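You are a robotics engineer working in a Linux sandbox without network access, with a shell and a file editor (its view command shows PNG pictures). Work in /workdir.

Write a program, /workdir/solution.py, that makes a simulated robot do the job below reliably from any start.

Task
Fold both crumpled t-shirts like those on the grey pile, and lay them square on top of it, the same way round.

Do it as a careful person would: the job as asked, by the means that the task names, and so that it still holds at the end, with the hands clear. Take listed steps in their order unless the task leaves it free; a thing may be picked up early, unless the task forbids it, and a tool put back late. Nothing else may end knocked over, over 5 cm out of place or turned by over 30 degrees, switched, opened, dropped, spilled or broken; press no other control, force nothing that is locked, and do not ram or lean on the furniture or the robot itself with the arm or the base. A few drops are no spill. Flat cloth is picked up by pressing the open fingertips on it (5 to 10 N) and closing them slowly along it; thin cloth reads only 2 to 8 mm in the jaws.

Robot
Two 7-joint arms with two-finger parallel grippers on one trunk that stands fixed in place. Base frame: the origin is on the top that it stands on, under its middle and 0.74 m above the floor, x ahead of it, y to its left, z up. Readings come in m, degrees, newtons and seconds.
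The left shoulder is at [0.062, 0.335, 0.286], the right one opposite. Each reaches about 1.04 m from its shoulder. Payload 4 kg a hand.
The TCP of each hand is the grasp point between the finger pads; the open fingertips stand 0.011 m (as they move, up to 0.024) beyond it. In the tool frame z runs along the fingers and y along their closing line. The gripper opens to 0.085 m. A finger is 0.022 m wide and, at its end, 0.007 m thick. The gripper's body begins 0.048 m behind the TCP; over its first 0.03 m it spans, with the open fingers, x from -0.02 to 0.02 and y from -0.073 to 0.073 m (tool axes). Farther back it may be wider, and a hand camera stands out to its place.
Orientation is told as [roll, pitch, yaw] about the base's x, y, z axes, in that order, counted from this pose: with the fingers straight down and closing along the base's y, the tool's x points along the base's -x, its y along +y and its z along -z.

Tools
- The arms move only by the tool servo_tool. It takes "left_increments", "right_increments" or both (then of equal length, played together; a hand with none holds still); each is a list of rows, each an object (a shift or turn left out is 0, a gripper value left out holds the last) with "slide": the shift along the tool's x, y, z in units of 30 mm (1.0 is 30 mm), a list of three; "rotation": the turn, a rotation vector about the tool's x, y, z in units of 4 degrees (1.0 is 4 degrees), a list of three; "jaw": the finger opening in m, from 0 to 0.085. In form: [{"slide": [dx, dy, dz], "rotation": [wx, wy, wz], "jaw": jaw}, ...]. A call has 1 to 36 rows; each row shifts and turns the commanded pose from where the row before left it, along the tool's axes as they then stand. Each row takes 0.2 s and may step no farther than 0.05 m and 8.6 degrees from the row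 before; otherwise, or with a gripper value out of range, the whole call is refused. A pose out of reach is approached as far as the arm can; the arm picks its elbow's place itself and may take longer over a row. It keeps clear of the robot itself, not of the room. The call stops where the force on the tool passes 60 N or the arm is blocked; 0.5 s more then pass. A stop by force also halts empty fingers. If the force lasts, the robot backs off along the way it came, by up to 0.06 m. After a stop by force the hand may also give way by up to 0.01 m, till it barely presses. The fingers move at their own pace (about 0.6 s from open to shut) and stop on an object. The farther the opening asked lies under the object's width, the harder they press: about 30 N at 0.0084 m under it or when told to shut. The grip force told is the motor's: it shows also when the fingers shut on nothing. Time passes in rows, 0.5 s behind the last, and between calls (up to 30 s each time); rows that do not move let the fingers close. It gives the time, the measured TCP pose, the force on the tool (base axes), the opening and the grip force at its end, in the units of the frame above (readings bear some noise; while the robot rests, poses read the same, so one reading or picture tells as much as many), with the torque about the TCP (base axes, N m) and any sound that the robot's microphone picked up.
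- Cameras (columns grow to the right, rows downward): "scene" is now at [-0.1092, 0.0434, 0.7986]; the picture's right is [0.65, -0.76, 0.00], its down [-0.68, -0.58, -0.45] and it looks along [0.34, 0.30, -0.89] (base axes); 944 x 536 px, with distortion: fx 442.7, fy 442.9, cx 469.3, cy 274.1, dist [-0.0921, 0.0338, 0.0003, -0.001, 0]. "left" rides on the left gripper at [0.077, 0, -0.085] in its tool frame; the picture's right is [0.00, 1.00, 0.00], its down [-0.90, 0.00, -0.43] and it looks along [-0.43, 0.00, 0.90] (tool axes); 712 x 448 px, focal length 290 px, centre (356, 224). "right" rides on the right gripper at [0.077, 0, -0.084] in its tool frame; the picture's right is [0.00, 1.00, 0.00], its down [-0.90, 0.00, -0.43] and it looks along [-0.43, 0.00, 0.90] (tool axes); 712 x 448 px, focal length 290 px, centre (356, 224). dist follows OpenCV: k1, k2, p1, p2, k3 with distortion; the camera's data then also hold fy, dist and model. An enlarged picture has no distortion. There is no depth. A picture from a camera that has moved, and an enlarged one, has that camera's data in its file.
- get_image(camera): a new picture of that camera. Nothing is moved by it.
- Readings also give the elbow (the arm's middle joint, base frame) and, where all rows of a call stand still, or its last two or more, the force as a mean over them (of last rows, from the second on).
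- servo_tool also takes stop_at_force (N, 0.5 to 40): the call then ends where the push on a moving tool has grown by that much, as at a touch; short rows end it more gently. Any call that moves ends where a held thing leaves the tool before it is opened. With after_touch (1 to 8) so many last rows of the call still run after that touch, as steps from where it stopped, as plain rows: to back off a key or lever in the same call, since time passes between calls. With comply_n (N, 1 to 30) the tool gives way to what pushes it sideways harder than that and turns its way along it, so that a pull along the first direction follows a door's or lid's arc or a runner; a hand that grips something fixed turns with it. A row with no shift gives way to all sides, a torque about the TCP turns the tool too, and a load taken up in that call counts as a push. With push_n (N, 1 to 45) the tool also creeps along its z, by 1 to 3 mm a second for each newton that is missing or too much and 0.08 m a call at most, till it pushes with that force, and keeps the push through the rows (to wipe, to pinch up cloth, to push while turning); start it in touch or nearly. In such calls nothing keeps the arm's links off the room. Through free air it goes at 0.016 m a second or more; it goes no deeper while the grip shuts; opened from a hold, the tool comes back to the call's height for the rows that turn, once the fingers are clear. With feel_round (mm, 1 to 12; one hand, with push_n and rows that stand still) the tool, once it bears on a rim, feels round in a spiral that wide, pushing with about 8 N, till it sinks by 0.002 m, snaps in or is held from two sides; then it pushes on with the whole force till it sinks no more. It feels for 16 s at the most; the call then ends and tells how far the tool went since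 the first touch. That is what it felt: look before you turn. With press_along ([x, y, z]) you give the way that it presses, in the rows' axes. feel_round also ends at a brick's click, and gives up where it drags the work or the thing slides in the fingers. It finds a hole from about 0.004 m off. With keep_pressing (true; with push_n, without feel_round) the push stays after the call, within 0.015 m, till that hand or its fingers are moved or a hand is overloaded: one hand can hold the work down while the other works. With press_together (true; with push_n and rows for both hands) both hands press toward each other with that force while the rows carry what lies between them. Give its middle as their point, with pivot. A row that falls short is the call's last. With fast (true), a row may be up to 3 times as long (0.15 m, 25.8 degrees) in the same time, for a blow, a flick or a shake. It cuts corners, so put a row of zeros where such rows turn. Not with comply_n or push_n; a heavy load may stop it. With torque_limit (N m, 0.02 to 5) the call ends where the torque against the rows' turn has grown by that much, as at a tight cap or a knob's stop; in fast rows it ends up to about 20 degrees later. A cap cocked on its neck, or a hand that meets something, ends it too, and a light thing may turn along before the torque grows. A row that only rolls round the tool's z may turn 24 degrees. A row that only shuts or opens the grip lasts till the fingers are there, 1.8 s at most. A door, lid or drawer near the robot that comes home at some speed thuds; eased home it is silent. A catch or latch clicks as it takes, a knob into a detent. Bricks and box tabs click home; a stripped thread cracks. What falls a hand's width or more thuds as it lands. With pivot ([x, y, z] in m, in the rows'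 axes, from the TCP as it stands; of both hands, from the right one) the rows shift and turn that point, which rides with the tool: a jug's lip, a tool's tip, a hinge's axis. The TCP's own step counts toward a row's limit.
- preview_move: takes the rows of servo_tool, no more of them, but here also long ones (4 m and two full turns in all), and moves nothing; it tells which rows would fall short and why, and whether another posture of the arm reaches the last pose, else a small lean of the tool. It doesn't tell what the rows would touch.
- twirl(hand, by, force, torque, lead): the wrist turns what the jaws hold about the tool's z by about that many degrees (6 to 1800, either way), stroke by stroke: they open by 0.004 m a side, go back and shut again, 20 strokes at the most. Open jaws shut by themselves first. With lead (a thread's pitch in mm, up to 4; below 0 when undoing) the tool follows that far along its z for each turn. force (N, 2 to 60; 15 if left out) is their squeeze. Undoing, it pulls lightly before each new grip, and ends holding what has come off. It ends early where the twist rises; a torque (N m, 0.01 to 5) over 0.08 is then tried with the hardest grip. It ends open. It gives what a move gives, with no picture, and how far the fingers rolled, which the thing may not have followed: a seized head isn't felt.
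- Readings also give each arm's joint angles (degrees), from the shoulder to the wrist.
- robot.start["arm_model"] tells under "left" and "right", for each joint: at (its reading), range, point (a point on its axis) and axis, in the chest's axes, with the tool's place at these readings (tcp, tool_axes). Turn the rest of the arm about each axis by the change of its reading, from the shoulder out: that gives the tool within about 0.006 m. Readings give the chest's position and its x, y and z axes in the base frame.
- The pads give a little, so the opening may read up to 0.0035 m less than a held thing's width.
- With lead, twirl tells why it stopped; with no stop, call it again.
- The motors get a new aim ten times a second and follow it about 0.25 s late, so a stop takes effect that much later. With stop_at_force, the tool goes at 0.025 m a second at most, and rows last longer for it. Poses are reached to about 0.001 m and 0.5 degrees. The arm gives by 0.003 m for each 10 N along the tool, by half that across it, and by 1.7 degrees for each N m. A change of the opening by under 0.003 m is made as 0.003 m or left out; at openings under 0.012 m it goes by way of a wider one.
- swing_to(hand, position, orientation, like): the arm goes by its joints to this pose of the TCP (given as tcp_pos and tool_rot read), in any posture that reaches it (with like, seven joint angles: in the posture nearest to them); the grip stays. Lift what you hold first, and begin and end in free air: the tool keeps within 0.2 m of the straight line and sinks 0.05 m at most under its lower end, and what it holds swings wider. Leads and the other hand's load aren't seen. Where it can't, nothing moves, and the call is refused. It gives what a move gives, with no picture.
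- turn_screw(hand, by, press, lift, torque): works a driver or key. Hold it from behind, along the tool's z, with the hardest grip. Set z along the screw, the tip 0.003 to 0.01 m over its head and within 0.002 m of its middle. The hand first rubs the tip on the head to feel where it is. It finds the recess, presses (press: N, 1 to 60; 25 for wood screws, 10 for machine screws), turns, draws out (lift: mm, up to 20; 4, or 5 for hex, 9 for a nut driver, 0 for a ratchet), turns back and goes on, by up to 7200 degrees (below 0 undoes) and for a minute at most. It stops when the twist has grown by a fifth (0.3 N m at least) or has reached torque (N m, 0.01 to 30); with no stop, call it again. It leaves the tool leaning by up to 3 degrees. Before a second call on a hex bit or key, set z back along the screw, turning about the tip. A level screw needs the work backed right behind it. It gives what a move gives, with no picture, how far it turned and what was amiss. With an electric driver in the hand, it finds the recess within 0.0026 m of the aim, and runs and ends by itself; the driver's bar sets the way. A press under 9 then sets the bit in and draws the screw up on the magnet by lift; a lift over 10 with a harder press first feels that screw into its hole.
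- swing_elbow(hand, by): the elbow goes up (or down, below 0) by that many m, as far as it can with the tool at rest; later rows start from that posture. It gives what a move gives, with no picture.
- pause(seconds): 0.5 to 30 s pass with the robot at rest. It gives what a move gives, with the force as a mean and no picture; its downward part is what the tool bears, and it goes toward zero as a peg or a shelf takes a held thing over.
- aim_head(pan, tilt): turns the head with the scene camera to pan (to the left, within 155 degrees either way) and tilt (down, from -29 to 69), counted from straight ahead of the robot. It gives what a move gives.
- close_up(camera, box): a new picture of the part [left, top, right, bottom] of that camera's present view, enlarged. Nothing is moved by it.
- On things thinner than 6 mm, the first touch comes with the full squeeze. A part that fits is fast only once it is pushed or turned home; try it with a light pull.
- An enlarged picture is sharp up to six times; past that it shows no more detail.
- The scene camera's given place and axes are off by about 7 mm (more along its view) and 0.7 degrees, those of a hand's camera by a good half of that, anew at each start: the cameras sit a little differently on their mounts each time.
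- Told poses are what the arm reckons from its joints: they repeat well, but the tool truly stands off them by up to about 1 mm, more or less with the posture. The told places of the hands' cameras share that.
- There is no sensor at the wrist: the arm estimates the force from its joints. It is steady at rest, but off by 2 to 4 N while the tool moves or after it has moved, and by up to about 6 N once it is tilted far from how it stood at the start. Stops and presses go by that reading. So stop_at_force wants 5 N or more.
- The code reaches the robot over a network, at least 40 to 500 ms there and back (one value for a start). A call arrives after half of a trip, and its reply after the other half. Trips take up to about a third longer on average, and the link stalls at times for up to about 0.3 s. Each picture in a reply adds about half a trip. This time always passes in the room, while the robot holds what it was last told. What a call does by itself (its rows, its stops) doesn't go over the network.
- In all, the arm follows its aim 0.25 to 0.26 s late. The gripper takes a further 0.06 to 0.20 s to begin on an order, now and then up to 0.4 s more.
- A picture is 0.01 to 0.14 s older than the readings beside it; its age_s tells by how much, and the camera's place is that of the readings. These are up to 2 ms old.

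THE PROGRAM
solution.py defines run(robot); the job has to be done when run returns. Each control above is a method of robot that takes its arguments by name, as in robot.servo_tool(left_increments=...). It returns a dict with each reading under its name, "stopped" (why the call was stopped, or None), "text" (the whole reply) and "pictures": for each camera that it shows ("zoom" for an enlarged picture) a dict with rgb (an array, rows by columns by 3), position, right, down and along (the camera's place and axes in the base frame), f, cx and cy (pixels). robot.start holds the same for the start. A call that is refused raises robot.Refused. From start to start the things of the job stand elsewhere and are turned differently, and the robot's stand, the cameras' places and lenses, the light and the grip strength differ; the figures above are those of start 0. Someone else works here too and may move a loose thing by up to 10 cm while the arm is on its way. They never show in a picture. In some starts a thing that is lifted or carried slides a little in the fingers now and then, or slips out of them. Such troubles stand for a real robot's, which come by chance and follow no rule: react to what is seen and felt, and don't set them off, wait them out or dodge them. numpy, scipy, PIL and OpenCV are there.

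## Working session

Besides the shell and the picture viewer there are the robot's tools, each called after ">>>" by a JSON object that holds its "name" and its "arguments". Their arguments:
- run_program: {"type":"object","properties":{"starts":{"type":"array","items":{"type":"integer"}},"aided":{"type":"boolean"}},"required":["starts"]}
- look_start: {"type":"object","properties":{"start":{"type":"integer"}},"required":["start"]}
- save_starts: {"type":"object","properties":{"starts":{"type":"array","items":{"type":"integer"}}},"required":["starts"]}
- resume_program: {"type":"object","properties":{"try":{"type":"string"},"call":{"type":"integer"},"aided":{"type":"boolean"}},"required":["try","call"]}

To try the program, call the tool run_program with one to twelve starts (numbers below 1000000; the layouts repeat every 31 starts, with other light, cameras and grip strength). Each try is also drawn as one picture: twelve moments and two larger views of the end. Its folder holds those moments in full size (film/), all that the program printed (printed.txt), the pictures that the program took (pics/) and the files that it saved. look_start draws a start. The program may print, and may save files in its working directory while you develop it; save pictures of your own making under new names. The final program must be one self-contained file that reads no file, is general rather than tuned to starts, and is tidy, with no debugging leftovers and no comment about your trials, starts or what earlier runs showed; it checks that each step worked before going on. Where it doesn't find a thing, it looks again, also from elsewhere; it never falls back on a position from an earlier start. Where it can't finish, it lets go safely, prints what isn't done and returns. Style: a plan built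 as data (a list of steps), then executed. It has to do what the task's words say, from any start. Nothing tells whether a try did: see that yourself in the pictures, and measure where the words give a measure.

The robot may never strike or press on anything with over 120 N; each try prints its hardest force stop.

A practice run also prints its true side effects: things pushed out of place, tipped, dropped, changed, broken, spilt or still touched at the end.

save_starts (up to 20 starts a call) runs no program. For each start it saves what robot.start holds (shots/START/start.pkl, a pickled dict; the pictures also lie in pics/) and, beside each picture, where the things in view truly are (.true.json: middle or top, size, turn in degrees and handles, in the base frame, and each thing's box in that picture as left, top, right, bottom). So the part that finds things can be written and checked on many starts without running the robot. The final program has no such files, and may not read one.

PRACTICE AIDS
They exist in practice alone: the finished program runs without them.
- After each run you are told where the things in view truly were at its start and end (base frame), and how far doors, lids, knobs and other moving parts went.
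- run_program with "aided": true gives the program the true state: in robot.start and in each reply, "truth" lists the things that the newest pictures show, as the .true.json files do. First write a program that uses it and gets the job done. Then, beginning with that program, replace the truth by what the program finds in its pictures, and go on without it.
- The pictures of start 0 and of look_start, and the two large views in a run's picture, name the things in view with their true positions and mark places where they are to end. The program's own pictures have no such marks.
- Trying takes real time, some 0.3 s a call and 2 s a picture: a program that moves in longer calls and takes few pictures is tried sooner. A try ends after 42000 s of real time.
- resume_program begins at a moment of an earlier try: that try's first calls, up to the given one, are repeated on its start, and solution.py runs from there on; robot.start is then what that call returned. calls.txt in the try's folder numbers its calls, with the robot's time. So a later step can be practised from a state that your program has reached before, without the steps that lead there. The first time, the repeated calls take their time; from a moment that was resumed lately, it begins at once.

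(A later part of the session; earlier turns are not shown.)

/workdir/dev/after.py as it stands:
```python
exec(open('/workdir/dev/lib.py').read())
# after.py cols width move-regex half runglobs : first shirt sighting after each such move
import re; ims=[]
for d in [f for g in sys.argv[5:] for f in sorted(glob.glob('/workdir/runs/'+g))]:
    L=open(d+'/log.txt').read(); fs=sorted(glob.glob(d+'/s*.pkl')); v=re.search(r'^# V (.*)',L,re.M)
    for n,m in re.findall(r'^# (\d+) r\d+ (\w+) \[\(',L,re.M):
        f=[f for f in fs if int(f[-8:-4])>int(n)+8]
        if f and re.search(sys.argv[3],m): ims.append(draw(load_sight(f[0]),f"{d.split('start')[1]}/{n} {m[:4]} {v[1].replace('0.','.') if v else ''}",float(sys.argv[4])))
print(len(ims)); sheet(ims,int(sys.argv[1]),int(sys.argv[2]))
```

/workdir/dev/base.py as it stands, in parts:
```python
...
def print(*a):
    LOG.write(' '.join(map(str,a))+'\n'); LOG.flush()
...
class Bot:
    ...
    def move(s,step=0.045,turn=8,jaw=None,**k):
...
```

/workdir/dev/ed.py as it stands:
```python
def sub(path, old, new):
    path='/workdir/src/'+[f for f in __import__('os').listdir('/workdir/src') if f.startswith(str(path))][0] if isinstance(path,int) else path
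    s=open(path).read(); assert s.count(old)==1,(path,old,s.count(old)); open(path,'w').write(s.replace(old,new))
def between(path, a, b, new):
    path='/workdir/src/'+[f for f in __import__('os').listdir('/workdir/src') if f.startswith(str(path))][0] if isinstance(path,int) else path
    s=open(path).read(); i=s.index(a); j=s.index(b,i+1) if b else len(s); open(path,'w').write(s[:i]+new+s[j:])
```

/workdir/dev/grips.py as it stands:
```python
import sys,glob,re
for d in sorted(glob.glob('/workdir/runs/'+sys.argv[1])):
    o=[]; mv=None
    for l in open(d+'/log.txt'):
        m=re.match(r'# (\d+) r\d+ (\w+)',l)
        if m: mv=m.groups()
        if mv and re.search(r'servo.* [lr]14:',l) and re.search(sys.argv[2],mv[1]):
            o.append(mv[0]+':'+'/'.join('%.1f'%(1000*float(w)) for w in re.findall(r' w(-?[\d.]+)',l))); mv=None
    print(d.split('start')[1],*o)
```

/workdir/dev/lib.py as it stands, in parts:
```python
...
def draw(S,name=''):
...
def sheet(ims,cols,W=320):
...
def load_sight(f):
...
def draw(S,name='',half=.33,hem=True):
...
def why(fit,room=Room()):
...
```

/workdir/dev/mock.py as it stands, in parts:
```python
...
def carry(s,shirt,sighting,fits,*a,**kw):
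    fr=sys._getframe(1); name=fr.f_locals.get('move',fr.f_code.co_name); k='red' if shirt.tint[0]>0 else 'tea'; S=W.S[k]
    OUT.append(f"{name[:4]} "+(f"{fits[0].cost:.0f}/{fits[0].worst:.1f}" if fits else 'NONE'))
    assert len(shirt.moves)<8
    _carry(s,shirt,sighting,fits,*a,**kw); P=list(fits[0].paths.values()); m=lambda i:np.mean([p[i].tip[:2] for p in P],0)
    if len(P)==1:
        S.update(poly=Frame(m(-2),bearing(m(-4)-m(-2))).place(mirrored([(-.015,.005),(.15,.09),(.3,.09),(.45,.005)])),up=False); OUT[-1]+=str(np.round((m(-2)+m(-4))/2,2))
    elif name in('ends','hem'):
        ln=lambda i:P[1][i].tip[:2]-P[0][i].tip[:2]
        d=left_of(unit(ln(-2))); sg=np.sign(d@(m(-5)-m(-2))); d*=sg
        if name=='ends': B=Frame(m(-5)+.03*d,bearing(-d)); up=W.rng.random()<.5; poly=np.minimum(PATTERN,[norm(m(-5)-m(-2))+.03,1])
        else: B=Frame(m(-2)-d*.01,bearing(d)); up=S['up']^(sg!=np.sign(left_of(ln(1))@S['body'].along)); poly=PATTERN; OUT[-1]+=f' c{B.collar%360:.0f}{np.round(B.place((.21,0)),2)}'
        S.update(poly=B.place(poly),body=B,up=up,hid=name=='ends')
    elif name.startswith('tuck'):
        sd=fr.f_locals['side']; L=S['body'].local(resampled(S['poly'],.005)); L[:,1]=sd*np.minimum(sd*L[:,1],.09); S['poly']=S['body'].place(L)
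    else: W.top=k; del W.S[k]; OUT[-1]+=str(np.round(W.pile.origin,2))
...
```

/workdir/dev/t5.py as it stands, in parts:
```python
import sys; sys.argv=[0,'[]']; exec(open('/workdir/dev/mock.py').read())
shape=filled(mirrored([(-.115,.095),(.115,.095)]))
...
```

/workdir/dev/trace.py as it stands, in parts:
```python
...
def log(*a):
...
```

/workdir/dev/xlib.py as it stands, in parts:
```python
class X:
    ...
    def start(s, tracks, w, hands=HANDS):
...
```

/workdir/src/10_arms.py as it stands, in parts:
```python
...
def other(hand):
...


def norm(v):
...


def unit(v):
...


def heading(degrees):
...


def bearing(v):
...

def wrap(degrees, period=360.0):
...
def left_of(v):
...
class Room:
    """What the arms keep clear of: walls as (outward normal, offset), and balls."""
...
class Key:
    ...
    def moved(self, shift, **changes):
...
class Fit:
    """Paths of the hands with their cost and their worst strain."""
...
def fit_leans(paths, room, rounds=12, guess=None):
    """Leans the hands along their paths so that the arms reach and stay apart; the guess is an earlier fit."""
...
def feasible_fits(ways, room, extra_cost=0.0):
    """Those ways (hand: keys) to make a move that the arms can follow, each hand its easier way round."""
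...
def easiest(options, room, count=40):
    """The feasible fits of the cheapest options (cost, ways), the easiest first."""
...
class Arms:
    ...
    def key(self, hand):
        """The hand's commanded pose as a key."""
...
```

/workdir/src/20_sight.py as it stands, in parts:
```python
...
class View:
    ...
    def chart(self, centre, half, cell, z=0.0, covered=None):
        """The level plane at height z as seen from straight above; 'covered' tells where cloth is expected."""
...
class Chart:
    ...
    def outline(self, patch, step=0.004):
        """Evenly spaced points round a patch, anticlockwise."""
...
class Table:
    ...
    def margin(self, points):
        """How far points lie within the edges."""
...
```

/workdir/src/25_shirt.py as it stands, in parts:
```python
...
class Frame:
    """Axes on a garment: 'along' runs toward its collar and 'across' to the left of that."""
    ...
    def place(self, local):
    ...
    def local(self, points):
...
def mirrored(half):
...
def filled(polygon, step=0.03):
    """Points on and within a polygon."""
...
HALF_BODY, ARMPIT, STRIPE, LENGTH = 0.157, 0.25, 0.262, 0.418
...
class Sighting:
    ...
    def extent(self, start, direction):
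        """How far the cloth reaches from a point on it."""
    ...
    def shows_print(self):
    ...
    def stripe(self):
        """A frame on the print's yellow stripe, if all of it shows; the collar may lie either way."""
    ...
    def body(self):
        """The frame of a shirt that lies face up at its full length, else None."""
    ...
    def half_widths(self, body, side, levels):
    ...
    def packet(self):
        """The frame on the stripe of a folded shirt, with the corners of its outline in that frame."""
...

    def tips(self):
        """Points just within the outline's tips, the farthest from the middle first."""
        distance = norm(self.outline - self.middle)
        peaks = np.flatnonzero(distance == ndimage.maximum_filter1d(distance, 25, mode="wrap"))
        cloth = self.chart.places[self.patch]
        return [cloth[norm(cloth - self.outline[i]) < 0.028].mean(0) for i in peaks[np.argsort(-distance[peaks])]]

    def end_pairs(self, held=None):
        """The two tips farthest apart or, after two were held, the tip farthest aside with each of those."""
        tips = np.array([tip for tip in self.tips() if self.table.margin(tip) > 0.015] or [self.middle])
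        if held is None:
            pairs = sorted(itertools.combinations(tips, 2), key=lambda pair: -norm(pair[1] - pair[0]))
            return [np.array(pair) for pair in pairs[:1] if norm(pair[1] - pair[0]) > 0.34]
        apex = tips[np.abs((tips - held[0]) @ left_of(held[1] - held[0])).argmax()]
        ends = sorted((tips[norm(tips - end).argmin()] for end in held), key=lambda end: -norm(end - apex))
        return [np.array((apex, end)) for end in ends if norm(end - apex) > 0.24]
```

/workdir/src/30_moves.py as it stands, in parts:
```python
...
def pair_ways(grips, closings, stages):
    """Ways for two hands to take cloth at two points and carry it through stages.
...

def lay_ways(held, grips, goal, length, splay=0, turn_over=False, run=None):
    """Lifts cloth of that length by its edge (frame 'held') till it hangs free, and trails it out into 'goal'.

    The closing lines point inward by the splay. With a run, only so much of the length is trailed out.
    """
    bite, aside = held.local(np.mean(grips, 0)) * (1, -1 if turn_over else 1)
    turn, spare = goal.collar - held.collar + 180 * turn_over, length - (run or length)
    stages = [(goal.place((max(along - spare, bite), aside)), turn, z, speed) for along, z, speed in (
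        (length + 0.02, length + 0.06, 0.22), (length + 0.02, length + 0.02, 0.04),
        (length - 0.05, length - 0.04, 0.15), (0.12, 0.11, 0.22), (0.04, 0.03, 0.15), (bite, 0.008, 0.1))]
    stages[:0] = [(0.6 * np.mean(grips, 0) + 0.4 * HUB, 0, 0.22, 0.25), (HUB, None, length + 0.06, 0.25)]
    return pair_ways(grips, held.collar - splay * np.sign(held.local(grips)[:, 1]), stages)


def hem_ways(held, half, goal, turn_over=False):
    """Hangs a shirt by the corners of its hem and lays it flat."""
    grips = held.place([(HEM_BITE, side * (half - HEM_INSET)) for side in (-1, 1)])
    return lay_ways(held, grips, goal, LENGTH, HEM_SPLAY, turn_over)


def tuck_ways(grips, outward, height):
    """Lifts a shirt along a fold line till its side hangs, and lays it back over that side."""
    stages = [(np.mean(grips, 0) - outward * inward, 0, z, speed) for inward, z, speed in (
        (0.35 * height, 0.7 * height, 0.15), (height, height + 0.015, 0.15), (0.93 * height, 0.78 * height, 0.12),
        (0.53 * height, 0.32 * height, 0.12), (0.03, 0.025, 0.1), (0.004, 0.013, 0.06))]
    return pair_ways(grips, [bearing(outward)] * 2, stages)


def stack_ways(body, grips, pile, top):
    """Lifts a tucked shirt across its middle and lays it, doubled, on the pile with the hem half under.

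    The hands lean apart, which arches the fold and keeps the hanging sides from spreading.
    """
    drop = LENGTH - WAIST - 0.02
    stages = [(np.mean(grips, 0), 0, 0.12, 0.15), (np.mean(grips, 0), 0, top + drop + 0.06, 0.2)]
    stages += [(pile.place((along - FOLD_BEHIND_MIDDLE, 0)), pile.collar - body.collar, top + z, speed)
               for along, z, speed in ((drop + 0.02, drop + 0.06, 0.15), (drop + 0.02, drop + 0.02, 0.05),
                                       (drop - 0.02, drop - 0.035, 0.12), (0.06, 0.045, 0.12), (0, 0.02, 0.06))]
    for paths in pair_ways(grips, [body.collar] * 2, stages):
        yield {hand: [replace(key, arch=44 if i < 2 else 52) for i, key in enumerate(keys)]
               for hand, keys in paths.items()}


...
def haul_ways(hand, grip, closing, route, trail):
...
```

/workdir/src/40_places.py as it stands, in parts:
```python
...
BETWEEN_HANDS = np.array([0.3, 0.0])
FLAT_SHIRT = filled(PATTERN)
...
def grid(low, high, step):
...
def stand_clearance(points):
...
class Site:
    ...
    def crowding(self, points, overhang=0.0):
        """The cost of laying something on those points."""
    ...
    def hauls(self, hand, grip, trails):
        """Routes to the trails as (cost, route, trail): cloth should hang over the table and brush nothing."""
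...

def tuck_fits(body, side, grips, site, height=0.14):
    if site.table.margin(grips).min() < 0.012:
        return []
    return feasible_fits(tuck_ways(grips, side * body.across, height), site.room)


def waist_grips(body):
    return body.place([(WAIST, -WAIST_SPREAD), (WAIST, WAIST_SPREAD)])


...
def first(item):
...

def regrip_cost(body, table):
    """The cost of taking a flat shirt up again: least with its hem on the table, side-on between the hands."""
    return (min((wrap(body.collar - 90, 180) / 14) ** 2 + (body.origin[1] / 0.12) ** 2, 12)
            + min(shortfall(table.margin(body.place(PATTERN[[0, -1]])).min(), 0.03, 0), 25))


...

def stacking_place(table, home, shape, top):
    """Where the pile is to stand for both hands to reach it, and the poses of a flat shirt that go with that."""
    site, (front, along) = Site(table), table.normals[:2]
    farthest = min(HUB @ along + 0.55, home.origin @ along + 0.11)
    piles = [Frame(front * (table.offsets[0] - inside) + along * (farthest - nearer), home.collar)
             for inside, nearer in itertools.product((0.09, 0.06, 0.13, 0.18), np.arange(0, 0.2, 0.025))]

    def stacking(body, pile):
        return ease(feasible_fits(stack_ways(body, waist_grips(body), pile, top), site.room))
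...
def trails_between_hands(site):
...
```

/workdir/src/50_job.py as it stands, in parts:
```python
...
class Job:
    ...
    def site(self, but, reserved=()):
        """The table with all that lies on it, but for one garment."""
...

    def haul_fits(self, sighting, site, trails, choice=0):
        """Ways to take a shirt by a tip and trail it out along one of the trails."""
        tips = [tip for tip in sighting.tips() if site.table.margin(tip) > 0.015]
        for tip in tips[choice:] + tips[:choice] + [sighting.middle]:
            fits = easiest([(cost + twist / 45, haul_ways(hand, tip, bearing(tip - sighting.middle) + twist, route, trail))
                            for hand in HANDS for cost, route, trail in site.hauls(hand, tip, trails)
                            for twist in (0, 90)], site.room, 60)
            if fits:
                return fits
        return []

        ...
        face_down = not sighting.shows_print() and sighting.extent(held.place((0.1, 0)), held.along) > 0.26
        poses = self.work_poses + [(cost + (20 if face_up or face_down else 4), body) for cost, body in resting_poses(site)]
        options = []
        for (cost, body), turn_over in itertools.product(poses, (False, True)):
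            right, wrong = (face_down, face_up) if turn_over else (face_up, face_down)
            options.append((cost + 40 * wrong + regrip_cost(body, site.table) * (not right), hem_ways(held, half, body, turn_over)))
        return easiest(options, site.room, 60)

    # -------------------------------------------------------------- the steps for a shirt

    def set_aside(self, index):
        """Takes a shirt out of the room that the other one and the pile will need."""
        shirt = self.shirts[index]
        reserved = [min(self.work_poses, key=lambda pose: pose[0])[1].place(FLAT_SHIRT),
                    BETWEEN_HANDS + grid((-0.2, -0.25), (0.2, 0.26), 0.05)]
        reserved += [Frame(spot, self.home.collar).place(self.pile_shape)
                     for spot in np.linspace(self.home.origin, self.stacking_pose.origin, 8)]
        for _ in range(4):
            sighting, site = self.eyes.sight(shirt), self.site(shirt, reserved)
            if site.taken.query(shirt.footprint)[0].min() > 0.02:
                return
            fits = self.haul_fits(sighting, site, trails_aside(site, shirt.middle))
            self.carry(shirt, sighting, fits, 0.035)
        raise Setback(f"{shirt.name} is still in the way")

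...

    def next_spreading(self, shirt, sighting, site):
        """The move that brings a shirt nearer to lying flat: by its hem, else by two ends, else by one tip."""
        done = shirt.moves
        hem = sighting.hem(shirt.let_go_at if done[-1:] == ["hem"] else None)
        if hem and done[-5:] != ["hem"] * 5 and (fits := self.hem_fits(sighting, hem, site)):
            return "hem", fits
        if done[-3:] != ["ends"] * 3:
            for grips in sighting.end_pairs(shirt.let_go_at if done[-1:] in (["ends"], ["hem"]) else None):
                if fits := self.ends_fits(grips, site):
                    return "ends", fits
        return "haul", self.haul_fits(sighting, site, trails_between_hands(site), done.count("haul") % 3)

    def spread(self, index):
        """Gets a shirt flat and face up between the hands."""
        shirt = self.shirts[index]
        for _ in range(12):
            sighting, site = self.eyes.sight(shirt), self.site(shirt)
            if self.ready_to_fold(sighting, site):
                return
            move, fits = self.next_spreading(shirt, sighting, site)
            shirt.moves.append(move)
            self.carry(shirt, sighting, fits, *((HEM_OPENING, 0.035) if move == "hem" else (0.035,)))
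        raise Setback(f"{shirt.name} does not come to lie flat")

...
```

View /workdir/dev/a.png

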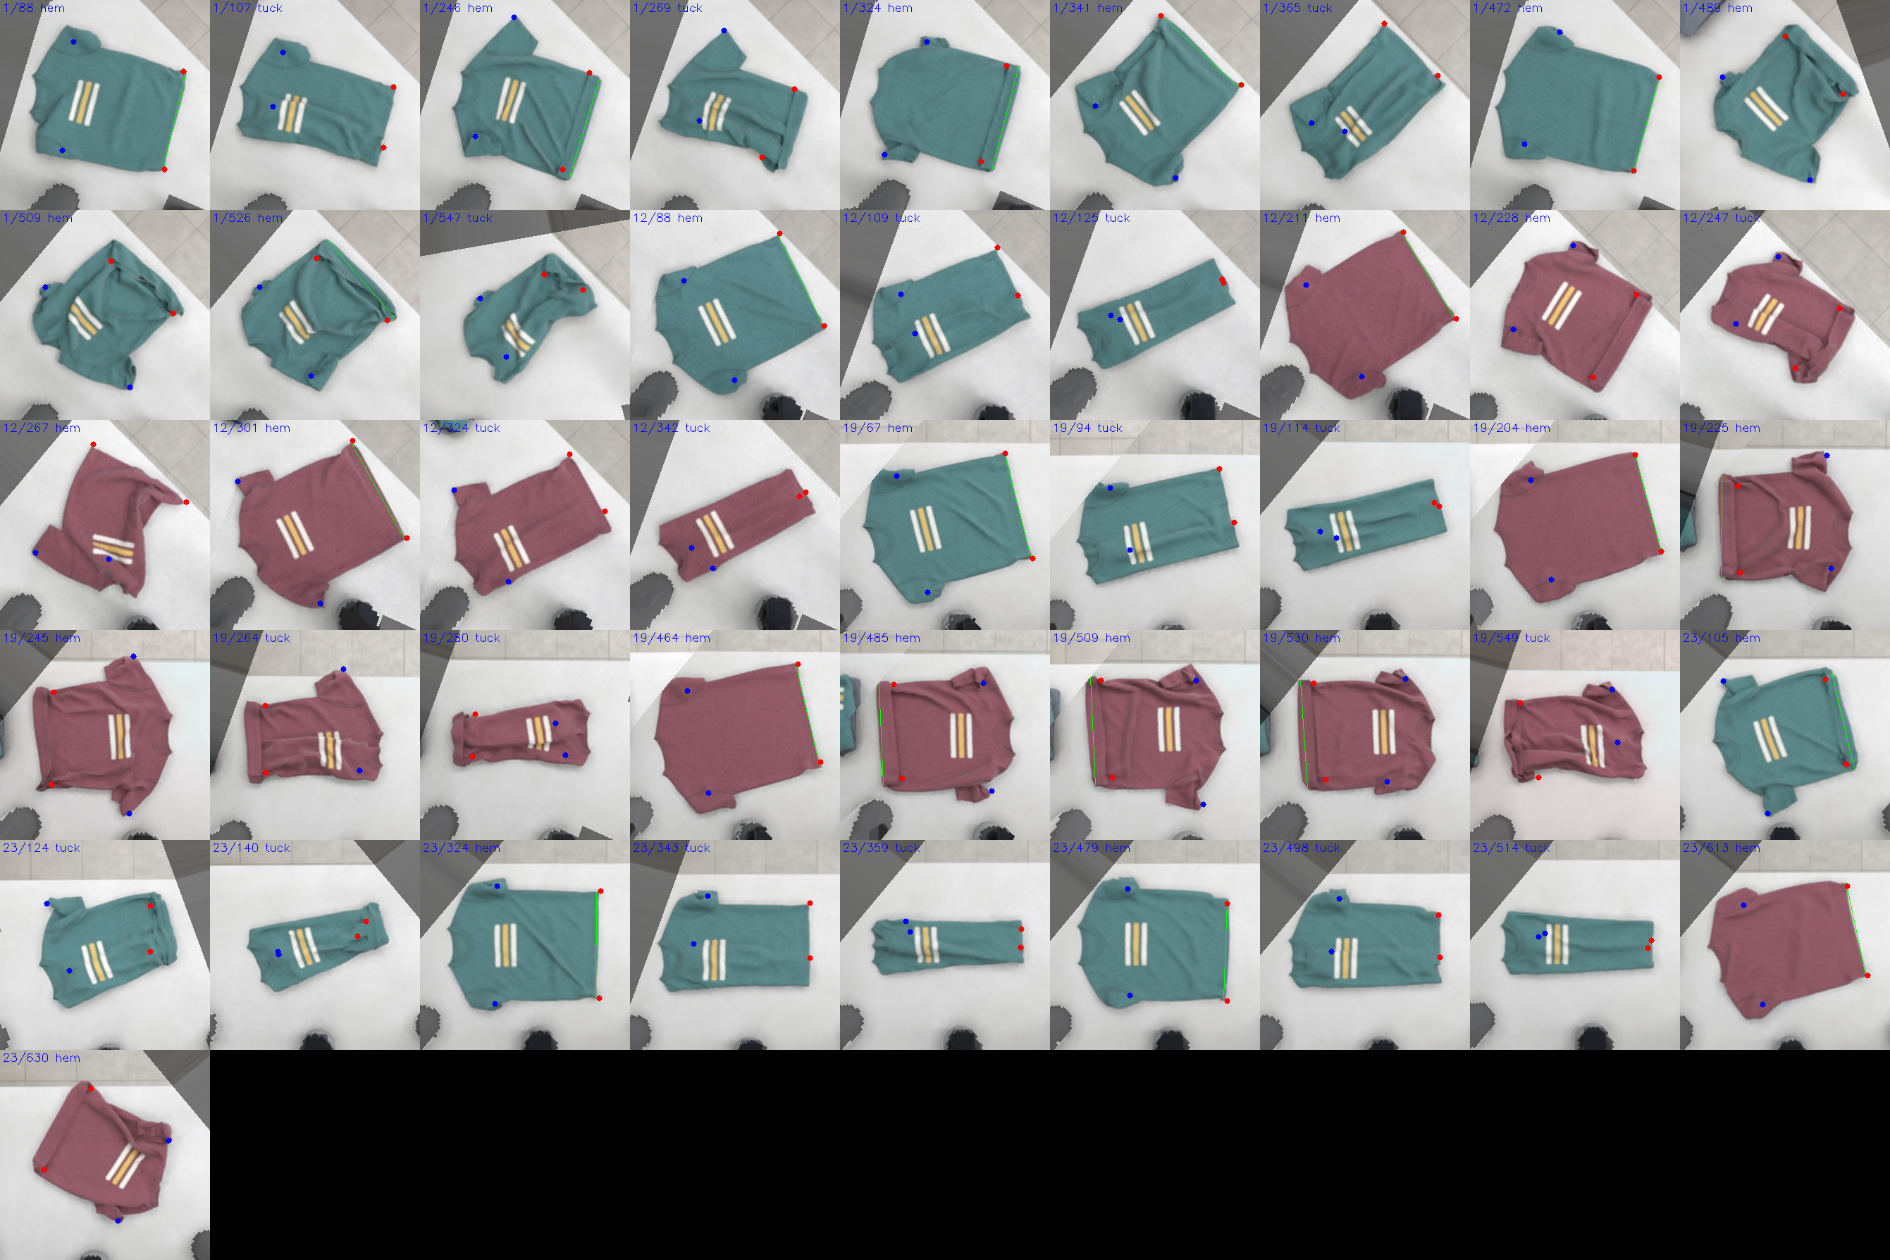

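```bash
cd /workdir && export OMP_NUM_THREADS=1; python3 dev/after.py 11 172 'ends|haul' .3 031_start0 031_start1 031_start19 031_start21 031_start23
```

```text
69
```

View /workdir/dev/a.png

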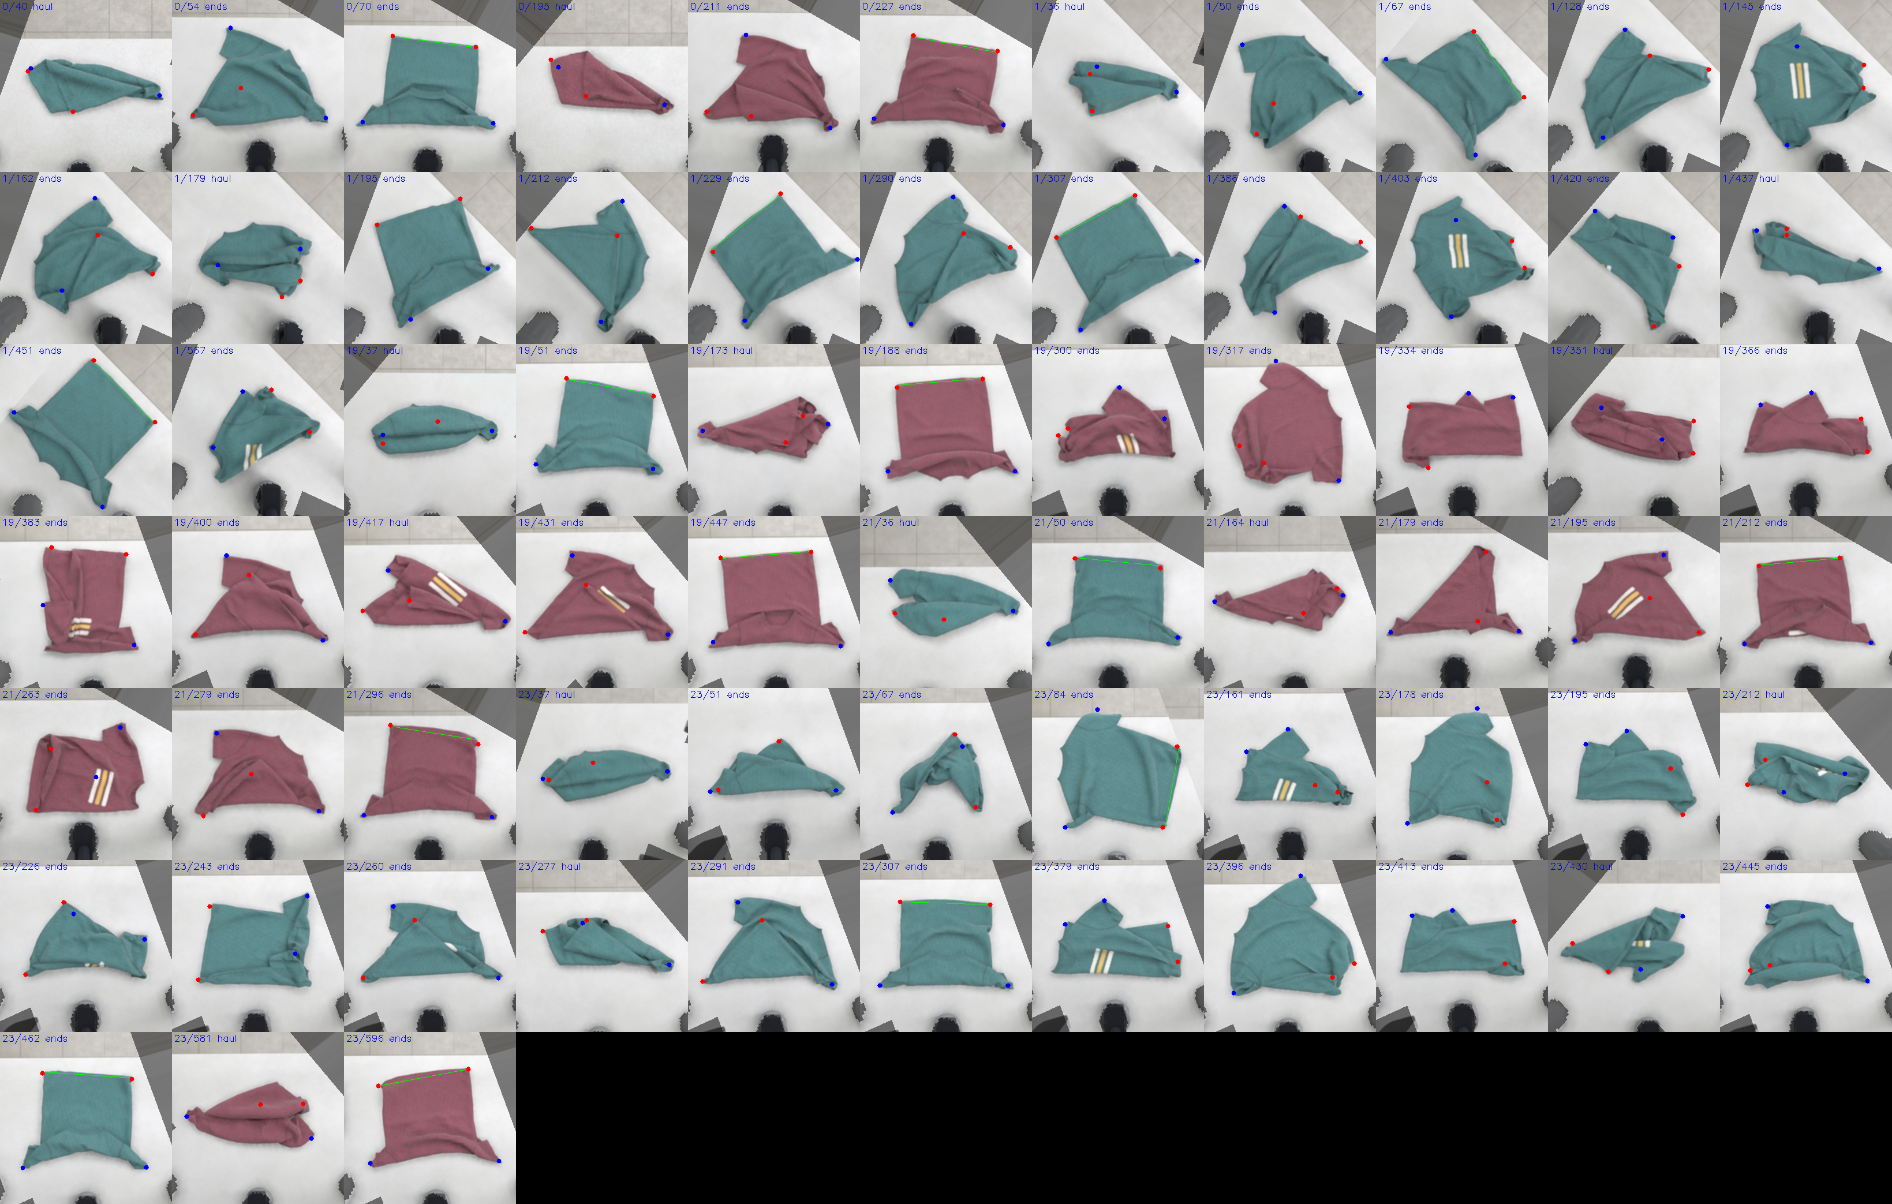

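```bash
cd /workdir && export OMP_NUM_THREADS=1; cat > dev/t6.py <<'E'
exec(open('/workdir/dev/lib.py').read())
import re; ims=[]
I=lambda v:' '.join('%3d'%round(x) for x in v)
def slen(S):
    p=S.chart.places[S.chart.stripe&S.patch]; return np.sqrt(12*np.linalg.eigvalsh(np.cov(p.T))[1])*1000 if len(p)>9 else 0
for d in [f for g in sys.argv[1:] for f in sorted(glob.glob('/workdir/runs/'+g))]:
    L=open(d+'/log.txt').read(); fs=sorted(glob.glob(d+'/s*.pkl'))
    for m in re.finditer(r'^# (\d+) r\d+ stack \[\(',L,re.M):
      n=int(m[1]); v=re.findall(r'^# V (.*)',L[:m.start()],re.M)[-1:]
      for f in [f for f in fs if int(f[-8:-4])>n+8][:1]:
        S=load_sight(f); T=S.truth
        S0=next(s for s in (load_sight(g) for g in fs[::-1] if int(g[-8:-4])<=n) if s.d['key']==S.d['key']); B=S0.body(); lv=(.03,.1,.192,.262,.33,.36)
        if B is None or S.stripe() is None: print(d.split('start')[1],n,'?'); continue
        w0=(S0.half_widths(B,1,lv)+S0.half_widths(B,-1,lv))*1000
        F,lo,hi=S.packet(); o=F.local(S.outline)*1000; rect=cv2.minAreaRect(np.float32(o))[1]
        w=[np.ptp(o[np.abs(o[:,0]-a)<4,1]) if (np.abs(o[:,0]-a)<4).any() else 0 for a in(-40,0,40,80,110)]
        s=f"{d.split('start')[1]:>3}/{n} {''.join(v)} strip {I(w0)} s{slen(S0):.0f} | pack {I(w)} s{slen(S):.0f} rect {I(sorted(rect))} fill {cv2.contourArea(np.float32(o))/np.prod(rect):.2f}"
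        if T and 'fol' in S.d['truth']:
            G=S.d['truth'].get('top',S.d['truth']['fol']); P=Frame(np.array(G['centre'][:2]),G['yaw']+90); o=P.local(S.outline)*1000
            s+=f" x {I([o[:,0].min(),o[:,0].max()])} y {I([o[:,1].min(),o[:,1].max()])} a{wrap(F.collar-P.collar):.0f} z{T['top_z']*1000:.0f}"
        print(s); ims+=[draw(S0,s[:20],.25,False),draw(S,s[:20],.17,False)]
sheet(ims,8,230)
E
python3 dev/t6.py '024*' '031*'; python3 dev/grips.py '031*' stack | cut -c1-150
```

```text
 17/140 1 0 0.04 strip 169 171 174 172 174 172 s109 | pack 163 186 202 216 214 s115 rect 218 221 fill 0.83 x -115 112 y -112 107 a5 z82
 19/165 2 0 0.04 strip 162 167 170 167 173 174 s108 | pack 163 173 182 192 193 s114 rect 194 216 fill 0.88 x -119 103 y -82 113 a6 z83
 20/166 2 0 0.05 strip 153 159 163 169 175 174 s114 | pack 169 179 191 200 201 s125 rect 204 224 fill 0.87 x -130  97 y -97 105 a4 z80
 21/143 1 0 0.05 strip   0 145 161 161 171 169 s110 | pack 156 173 195 210 213 s117 rect 212 213 fill 0.82 x -117 100 y -99 113 a5 z85
 23/157 0 0 0.04 strip 157 161 161 165 175 177 s110 | pack 157 175 192 210 212 s115 rect 212 213 fill 0.83 x -114 104 y -103 110 a5 z78
  8/170 1 0.018 0.04 strip 179 181 184 185 188 187 s112 | pack 181 193 212 213 213 s117 rect 214 216 fill 0.86 x -118  96 y -27 190 a-3 z83
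  0/176  strip 157 159 158 158 162 158 s105 | pack 155 170 186 200 204 s119 rect 210 226 fill 0.81 x -111 122 y -98 107 a3 z83
  0/309  strip 153 163 169 177 179 175 s118 | pack 160 175 191 200 200 s127 rect 202 216 fill 0.85 x -109 108 y -101 100 a-0 z109
 12/175  strip 146 147 153 163 175 175 s111 | pack 154 162 174 186 183 s117 rect 187 225 fill 0.84 x -118 107 y -84 107 a4 z85
 12/368  strip 144 155 162 168 177 178 s118 | pack 154 160 169 169 166 s111 rect 170 216 fill 0.89 x -115 101 y -86  85 a2 z108
 19/152  strip 159 160 159 163 178 179 s109 | pack 152 166 183 197 204 s113 rect 204 215 fill 0.83 x -119 101 y -103 100 a5 z84
 21/143  strip 135 151 156 159 173 179 s114 | pack 152 166 182 204 211 s111 rect 208 238 fill 0.79 x -117 121 y -95 113 a8 z94
 21/374  strip 151 161 161 167 179 184 s113 | pack 164 176 199 212 214 s120 rect 215 216 fill 0.82 x -109 110 y -104 110 a7 z112
 23/560  strip 137 143 153 163 175 175 s108 | pack 156 163 178 193 200 s116 rect 202 220 fill 0.82 x -115 109 y -92 110 a4 z86
0 176:6.0/8.1 309:7.2/7.2
1
12 175:6.7/6.7 368:6.1/6.3
19 152:7.3/7.6
21 143:6.5/5.6 374:7.1/7.1
23 560:5.9/6.8
```

View /workdir/dev/a.png

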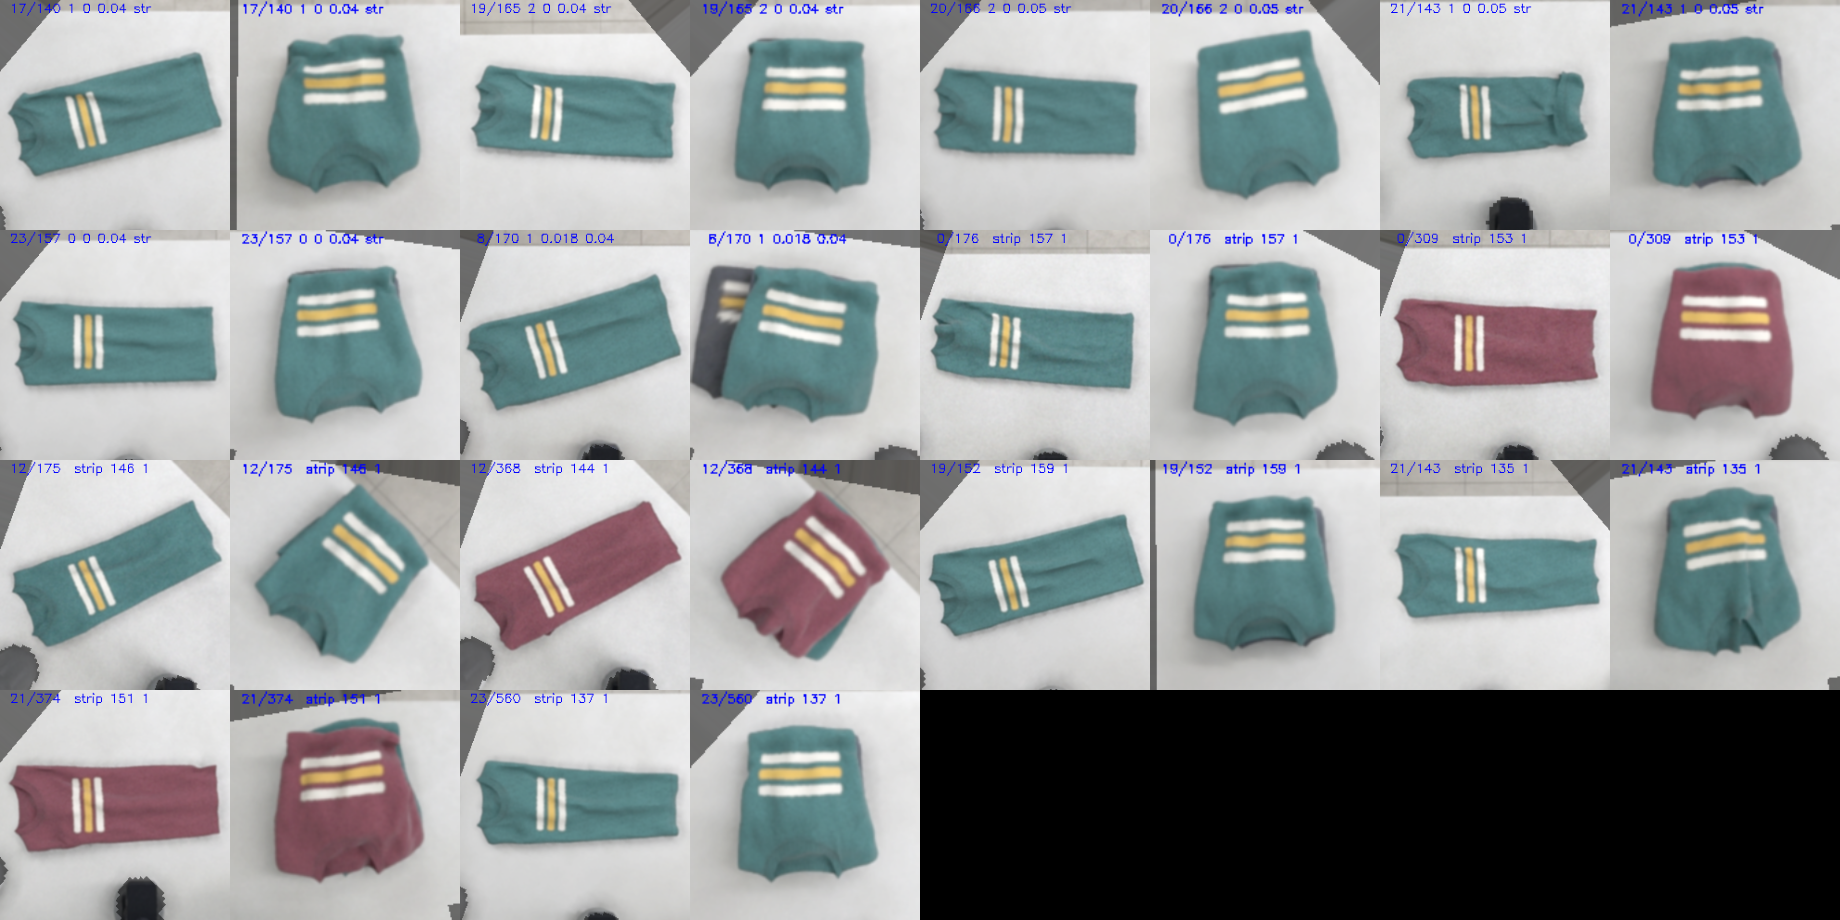

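```bash
cd /workdir
python3 - <<'E'
exec(open('dev/ed.py').read())
sub(25,'''            pairs = sorted(itertools.combinations(tips, 2), key=lambda pair: -norm(pair[1] - pair[0]))
            return [np.array(pair) for pair in pairs[:1] if norm(pair[1] - pair[0]) > 0.34]
''','@@')
between(25,"    def tips(self):",None,'''    def tips(self, held=None):
        """Points just within the outline's tips, the farthest first: from the middle, or from where it was held."""
        distance = norm(self.outline - self.middle)
        peaks = np.flatnonzero(distance == ndimage.maximum_filter1d(distance, 25, mode="wrap"))
        cloth = self.chart.places[self.patch]
        tips = [cloth[norm(cloth - self.outline[i]) < 0.028].mean(0) for i in peaks[np.argsort(-distance[peaks])]]
        if held is not None:
            tips.sort(key=lambda tip: -abs((tip - held[0]) @ left_of(held[-1] - held[0])))
        return [tip for tip in tips if self.table.margin(tip) > 0.015] or [self.middle]

    def end_pairs(self, held=None):
        """The two tips farthest apart or, after two were held, the tip farthest aside with each of those."""
        tips = self.tips(held)
        if held is None or len(held) == 1:
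            pairs = [max(itertools.product(tips, repeat=2), key=lambda pair: norm(pair[1] - pair[0]))]
        else:
            pairs = [(tips[0], min(tips, key=lambda tip: norm(tip - end))) for end in held]
        pairs.sort(key=lambda pair: -norm(pair[1] - pair[0]))
        return [np.array(pair) for pair in pairs if norm(pair[1] - pair[0]) > 0.34]

    def shoulders(self, body):
        """Where to take the shoulders of a shirt that lies at its full length, else None."""
        starts = body.place([(0.1, -0.11), (0.1, 0.11)])
        lengths = np.array([self.extent(start, body.along) for start in starts])
        return starts + (lengths[:, None] - 0.04) * body.along if lengths.min() > 0.22 else None
''')
sub(30,"splay=0, turn_over=False, run=None","splay=0, run=None")
sub(30," * (1, -1 if turn_over else 1)","")
sub(30," + 180 * turn_over","")
sub(30,"goal, turn_over=False):","goal):")
sub(30,"HEM_SPLAY, turn_over)","HEM_SPLAY)")
sub(30,"def tuck_ways(grips, outward, height):","TUCK_PULL, TUCK_TWISTS, STACK_ARCH, STACK_PULL = 0.0, (0,), 52, 0.0\n\n\ndef tuck_ways(grips, outward, twist, height=0.14):")
sub(30,"(0.004, 0.013, 0.06))]\n    return pair_ways(grips, [bearing(outward)] * 2, stages)","(0.004 - TUCK_PULL, 0.013, 0.06))]\n    return pair_ways(grips, [bearing(outward) + twist] * 2, stages)")
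sub(30,"replace(key, arch=44 if i < 2 else 52) for i, key in enumerate(keys)]","key.moved(STACK_PULL * (i > 1) * unit(key.tip - paths[other(hand)][i].tip), arch=44 if i < 2 else STACK_ARCH)\n                      for i, key in enumerate(keys)]")
between(40,"def tuck_fits(","def waist_grips",'''def tuck_fits(body, side, grips, site):
    if site.table.margin(grips).min() < 0.012:
        return []
    for index, twist in enumerate(TUCK_TWISTS):
        if fits := feasible_fits(tuck_ways(grips, side * body.across, twist), site.room, 10 * index):
            return fits
    return []


''')
between(40,"def regrip_cost(","def stacking_place","")
between(50,"    def haul_fits(","    # -------------------------------------------------------------- the steps for a shirt",'''    def haul_fits(self, sighting, tips, site, trails):
        """Ways to take a shirt by the first tip that will do and trail it out along one of the trails."""
        for tip in tips + [sighting.middle]:
            fits = easiest([(cost + twist / 45, haul_ways(hand, tip, bearing(tip - sighting.middle) + twist, route, trail))
                            for hand in HANDS for cost, route, trail in site.hauls(hand, tip, trails)
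                            for twist in (0, 90)], site.room, 60)
            if fits:
                return fits
        return []

    def ends_fits(self, grips, site, facing=None):
        """Ways to hang a shirt by two points and trail it out; the side that looks toward 'facing' comes up."""
        half, length = norm(grips[1] - grips[0]) / 2, 0.34
        held = Frame(grips.mean(0), wrap(bearing(grips[1] - grips[0]) + 90, 180) if facing is None else facing)
        options = []
        for run, collar in itertools.product((length, 0.28, 0.22), range(-90, 91, 15)):
            shape = filled(mirrored([(0, half), (0.1, half), (0.12, HALF_BODY), (run - 0.01, HALF_BODY)]))
            goals = [Frame(middle - run / 2 * heading(collar), collar) for middle in grid((0.17, -0.2), (0.42, 0.3), 0.02)]
            goals = sorted(((site.crowding(goal.place(shape)) + (norm(goal.place((run / 2, 0)) - BETWEEN_HANDS) / 0.15) ** 2,
                             goal) for goal in goals), key=first)
            options += [(cost + 25 * (length - run) + (collar / 45) ** 2 + splay / 30, lay_ways(held, grips, goal, length, splay, run))
                        for cost, goal in goals[:6:3] for splay in (0, 90)]
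        return easiest(options, site.room, 160)

    def hem_fits(self, hem, site):
        """Ways to hang a shirt by its hem and lay it flat where it can be folded."""
        return easiest([(cost, hem_ways(*hem, body)) for cost, body in self.work_poses], site.room)

''')
sub(50,"self.haul_fits(sighting, site, trails_aside","self.haul_fits(sighting, sighting.tips(), site, trails_aside")
between(50,"    def next_spreading(","    def spread(",'''    def spreading_moves(self, shirt, sighting, site):
        """The moves that bring a shirt nearer to lying flat and face up, the most direct first."""
        done, held = shirt.moves, shirt.let_go_at
        laid_flat = done[-1:] == ["hem"]
        hem = sighting.hem(held if laid_flat else None)
        if hem and not (len(done) >= 6 and {*done[-6:]} <= {"hem", "shoulders"}):
            shoulders = sighting.shoulders(hem[0])
            if laid_flat and shoulders is not None and not sighting.shows_print():
                yield "shoulders", self.ends_fits(shoulders, site, hem[0].collar)
            elif done[-2:] != ["hem"] * 2:
                fits = self.hem_fits(hem, site)
                yield "hem", fits[laid_flat:] + fits[:laid_flat]
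            if shoulders is not None:
                yield "shoulders", self.ends_fits(shoulders, site, hem[0].collar + 180)
        if done[-3:] != ["ends"] * 3:
            for grips in sighting.end_pairs(held):
                yield "ends", self.ends_fits(grips, site)
        tips = sighting.tips(held)
        if held is not None and len(held) == 1:
            tips.sort(key=lambda tip: -norm(tip - held[0]))
        yield "haul", self.haul_fits(sighting, tips, site, trails_between_hands(site))

''')
sub(50,"            move, fits = self.next_spreading(shirt, sighting, site)\n","            move, fits = next((move for move in self.spreading_moves(shirt, sighting, site) if move[1]), (None, []))\n")
sub(50,"for _ in range(12):","for _ in range(16):")
s=open('dev/mock.py').read()
s=s.replace("elif name in('ends','hem'):","elif name in('ends','hem','shoulders'):").replace("if name=='ends': B=Frame(m(-5)+.03*d,bearing(-d)); up=W.rng.random()<.5;","if name!='hem': B=Frame(m(-5)+.03*d,bearing(-d)); up=(k=='red')^(len(sys.argv)>2) if name=='ends' else S['up']^(sg==np.sign(left_of(ln(1))@S['body'].along)); OUT[-1]+=f' g{bearing(d):.0f}';").replace("hid=name=='ends'","hid=name!='hem'").replace("len(shirt.moves)<8","len(shirt.moves)<9")
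open('dev/mock.py','w').write(s)
E
cat > dev/t12.py <<'E'
exec(open('/workdir/dev/lib.py').read())
def best(ways,room):
    F=[]
    for paths in ways:
        fl=[{h:[replace(k,closing=k.closing+f) for k in K] for (h,K),f in zip(paths.items(),fs)} for fs in itertools.product((0,180),repeat=len(paths))]; fit=None
        for r in(2,10):
            o=min(fl,key=lambda o:fit_leans(o,room,0,fit).cost); fit=fit_leans(o,room,r,fit)
        F.append(fit)
    return min(F,key=lambda f:f.cost) if F else Fit(99,9.9,{})
R=Room()
if __name__=='__main__':
  for x in(.215,.235,.255):
    for y in(-.08,0,.08):
      B=Frame(np.array([x,y-.209]),90); g=lambda s:B.place([(.035,s*.088),(.35,s*.074)])
      h=best(hem_ways(Frame(np.array([.28,0]),180),HALF_BODY,B),R)
      print(x,y,'clear %.3f'%stand_clearance(B.place(FLAT_SHIRT)),'hem %.1f'%h.worst,'tuck near/far',[['%.1f'%best(tuck_ways(g(s),s*B.across,t),R).worst for t in(0,90)] for s in(1,-1)])
    print(why(h)[:330])
  for c in(180,160,140):
    for x in(.23,.26,.29):
      B=Frame(np.array([x-.03,-.2]),90); print(c,x,['%.1f'%best(stack_ways(B,waist_grips(B),Frame(np.array([x,y]),c),.065),R).worst for y in(.3,.35,.4,.45,.5)])
E
export OMP_NUM_THREADS=1; time python3 dev/t12.py
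```

```text
0.215 -0.08 clear -0.044 hem 1.1 tuck near/far [['0.8', '1.0'], ['0.2', '0.1']]
0.215 0 clear -0.001 hem 1.0 tuck near/far [['0.3', '1.3'], ['0.1', '0.1']]
0.215 0.08 clear 0.010 hem 1.6 tuck near/far [['0.4', '0.6'], ['0.1', '0.1']]
89.8/1.61 l j6@6.0=1.6 roll[-44 -44 -29   8  45  82 115 120 116  50  39  37  34] lean[0, 0, 6, 26, 31, 38, 54, 55, 47, 6, 4, 3, 2] ; r fix0@9.0=1.1 roll[136 135 143 121  71  28 -12 -16 -17  54  62  58  28] lean[0, 0, 1, 5, 10, 21, 38, 39, 34, 22, 19, 17, 11] ; gap b13@6.0=-0.009
0.235 -0.08 clear -0.032 hem 0.8 tuck near/far [['0.8', '0.7'], ['0.1', '0.1']]
0.235 0 clear 0.013 hem 0.5 tuck near/far [['0.2', '0.3'], ['0.1', '0.1']]
0.235 0.08 clear 0.030 hem 1.7 tuck near/far [['0.3', '0.3'], ['0.1', '0.1']]
97.2/1.72 l j6@6.0=1.2 roll[-44 -45 -29   9  47  83 118 123 119  51  41  39  36] lean[0, 0, 6, 27, 32, 40, 53, 54, 46, 6, 4, 3, 2] ; r fix1@9.5=0.6 roll[136 135 143 122  73  28 -26 -32 -25  40  43  39  22] lean[0, 0, 1, 6, 12, 25, 51, 51, 41, 14, 11, 11, 7] ; gap b13@6.0=-0.013
0.255 -0.08 clear -0.013 hem 0.6 tuck near/far [['0.7', '0.5'], ['0.1', '0.1']]
0.255 0 clear 0.026 hem 0.5 tuck near/far [['0.2', '0.2'], ['0.1', '0.1']]
0.255 0.08 clear 0.050 hem 0.6 tuck near/far [['0.2', '0.2'], ['0.1', '0.1']]
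5.1/0.58 l j2@7.0=0.3 roll[-45 -48 -40  -8  24  55  86  86  72  43  38  36  36] lean[0, 0, 2, 6, 5, 6, 11, 10, 6, 0, 0, 0, 0] ; r far@6.0=0.5 roll[136 136 144 123  78  41  13  18  23  31  30  27  21] lean[0, 0, 2, 6, 9, 17, 33, 33, 27, 10, 9, 9, 6] ; gap b13@7.0=0.017
180 0.23 ['1.7', '2.7', '2.6', '1.9', '1.8']
180 0.26 ['0.9', '1.7', '1.7', '1.0', '1.1']
180 0.29 ['0.7', '0.8', '0.7', '0.7', '0.8']
160 0.23 ['2.8', '2.8', '2.0', '2.2', '2.0']
160 0.26 ['1.9', '1.9', '1.2', '1.4', '1.4']
160 0.29 ['0.9', '1.0', '0.7', '1.1', '0.8']
140 0.23 ['2.6', '1.8', '1.9', '2.2', '2.0']
140 0.26 ['1.6', '1.3', '1.3', '1.6', '1.3']
140 0.29 ['0.7', '0.8', '0.8', '0.9', '0.7']
real	0m14.218s
user	0m11.300s
sys	0m2.760s
```

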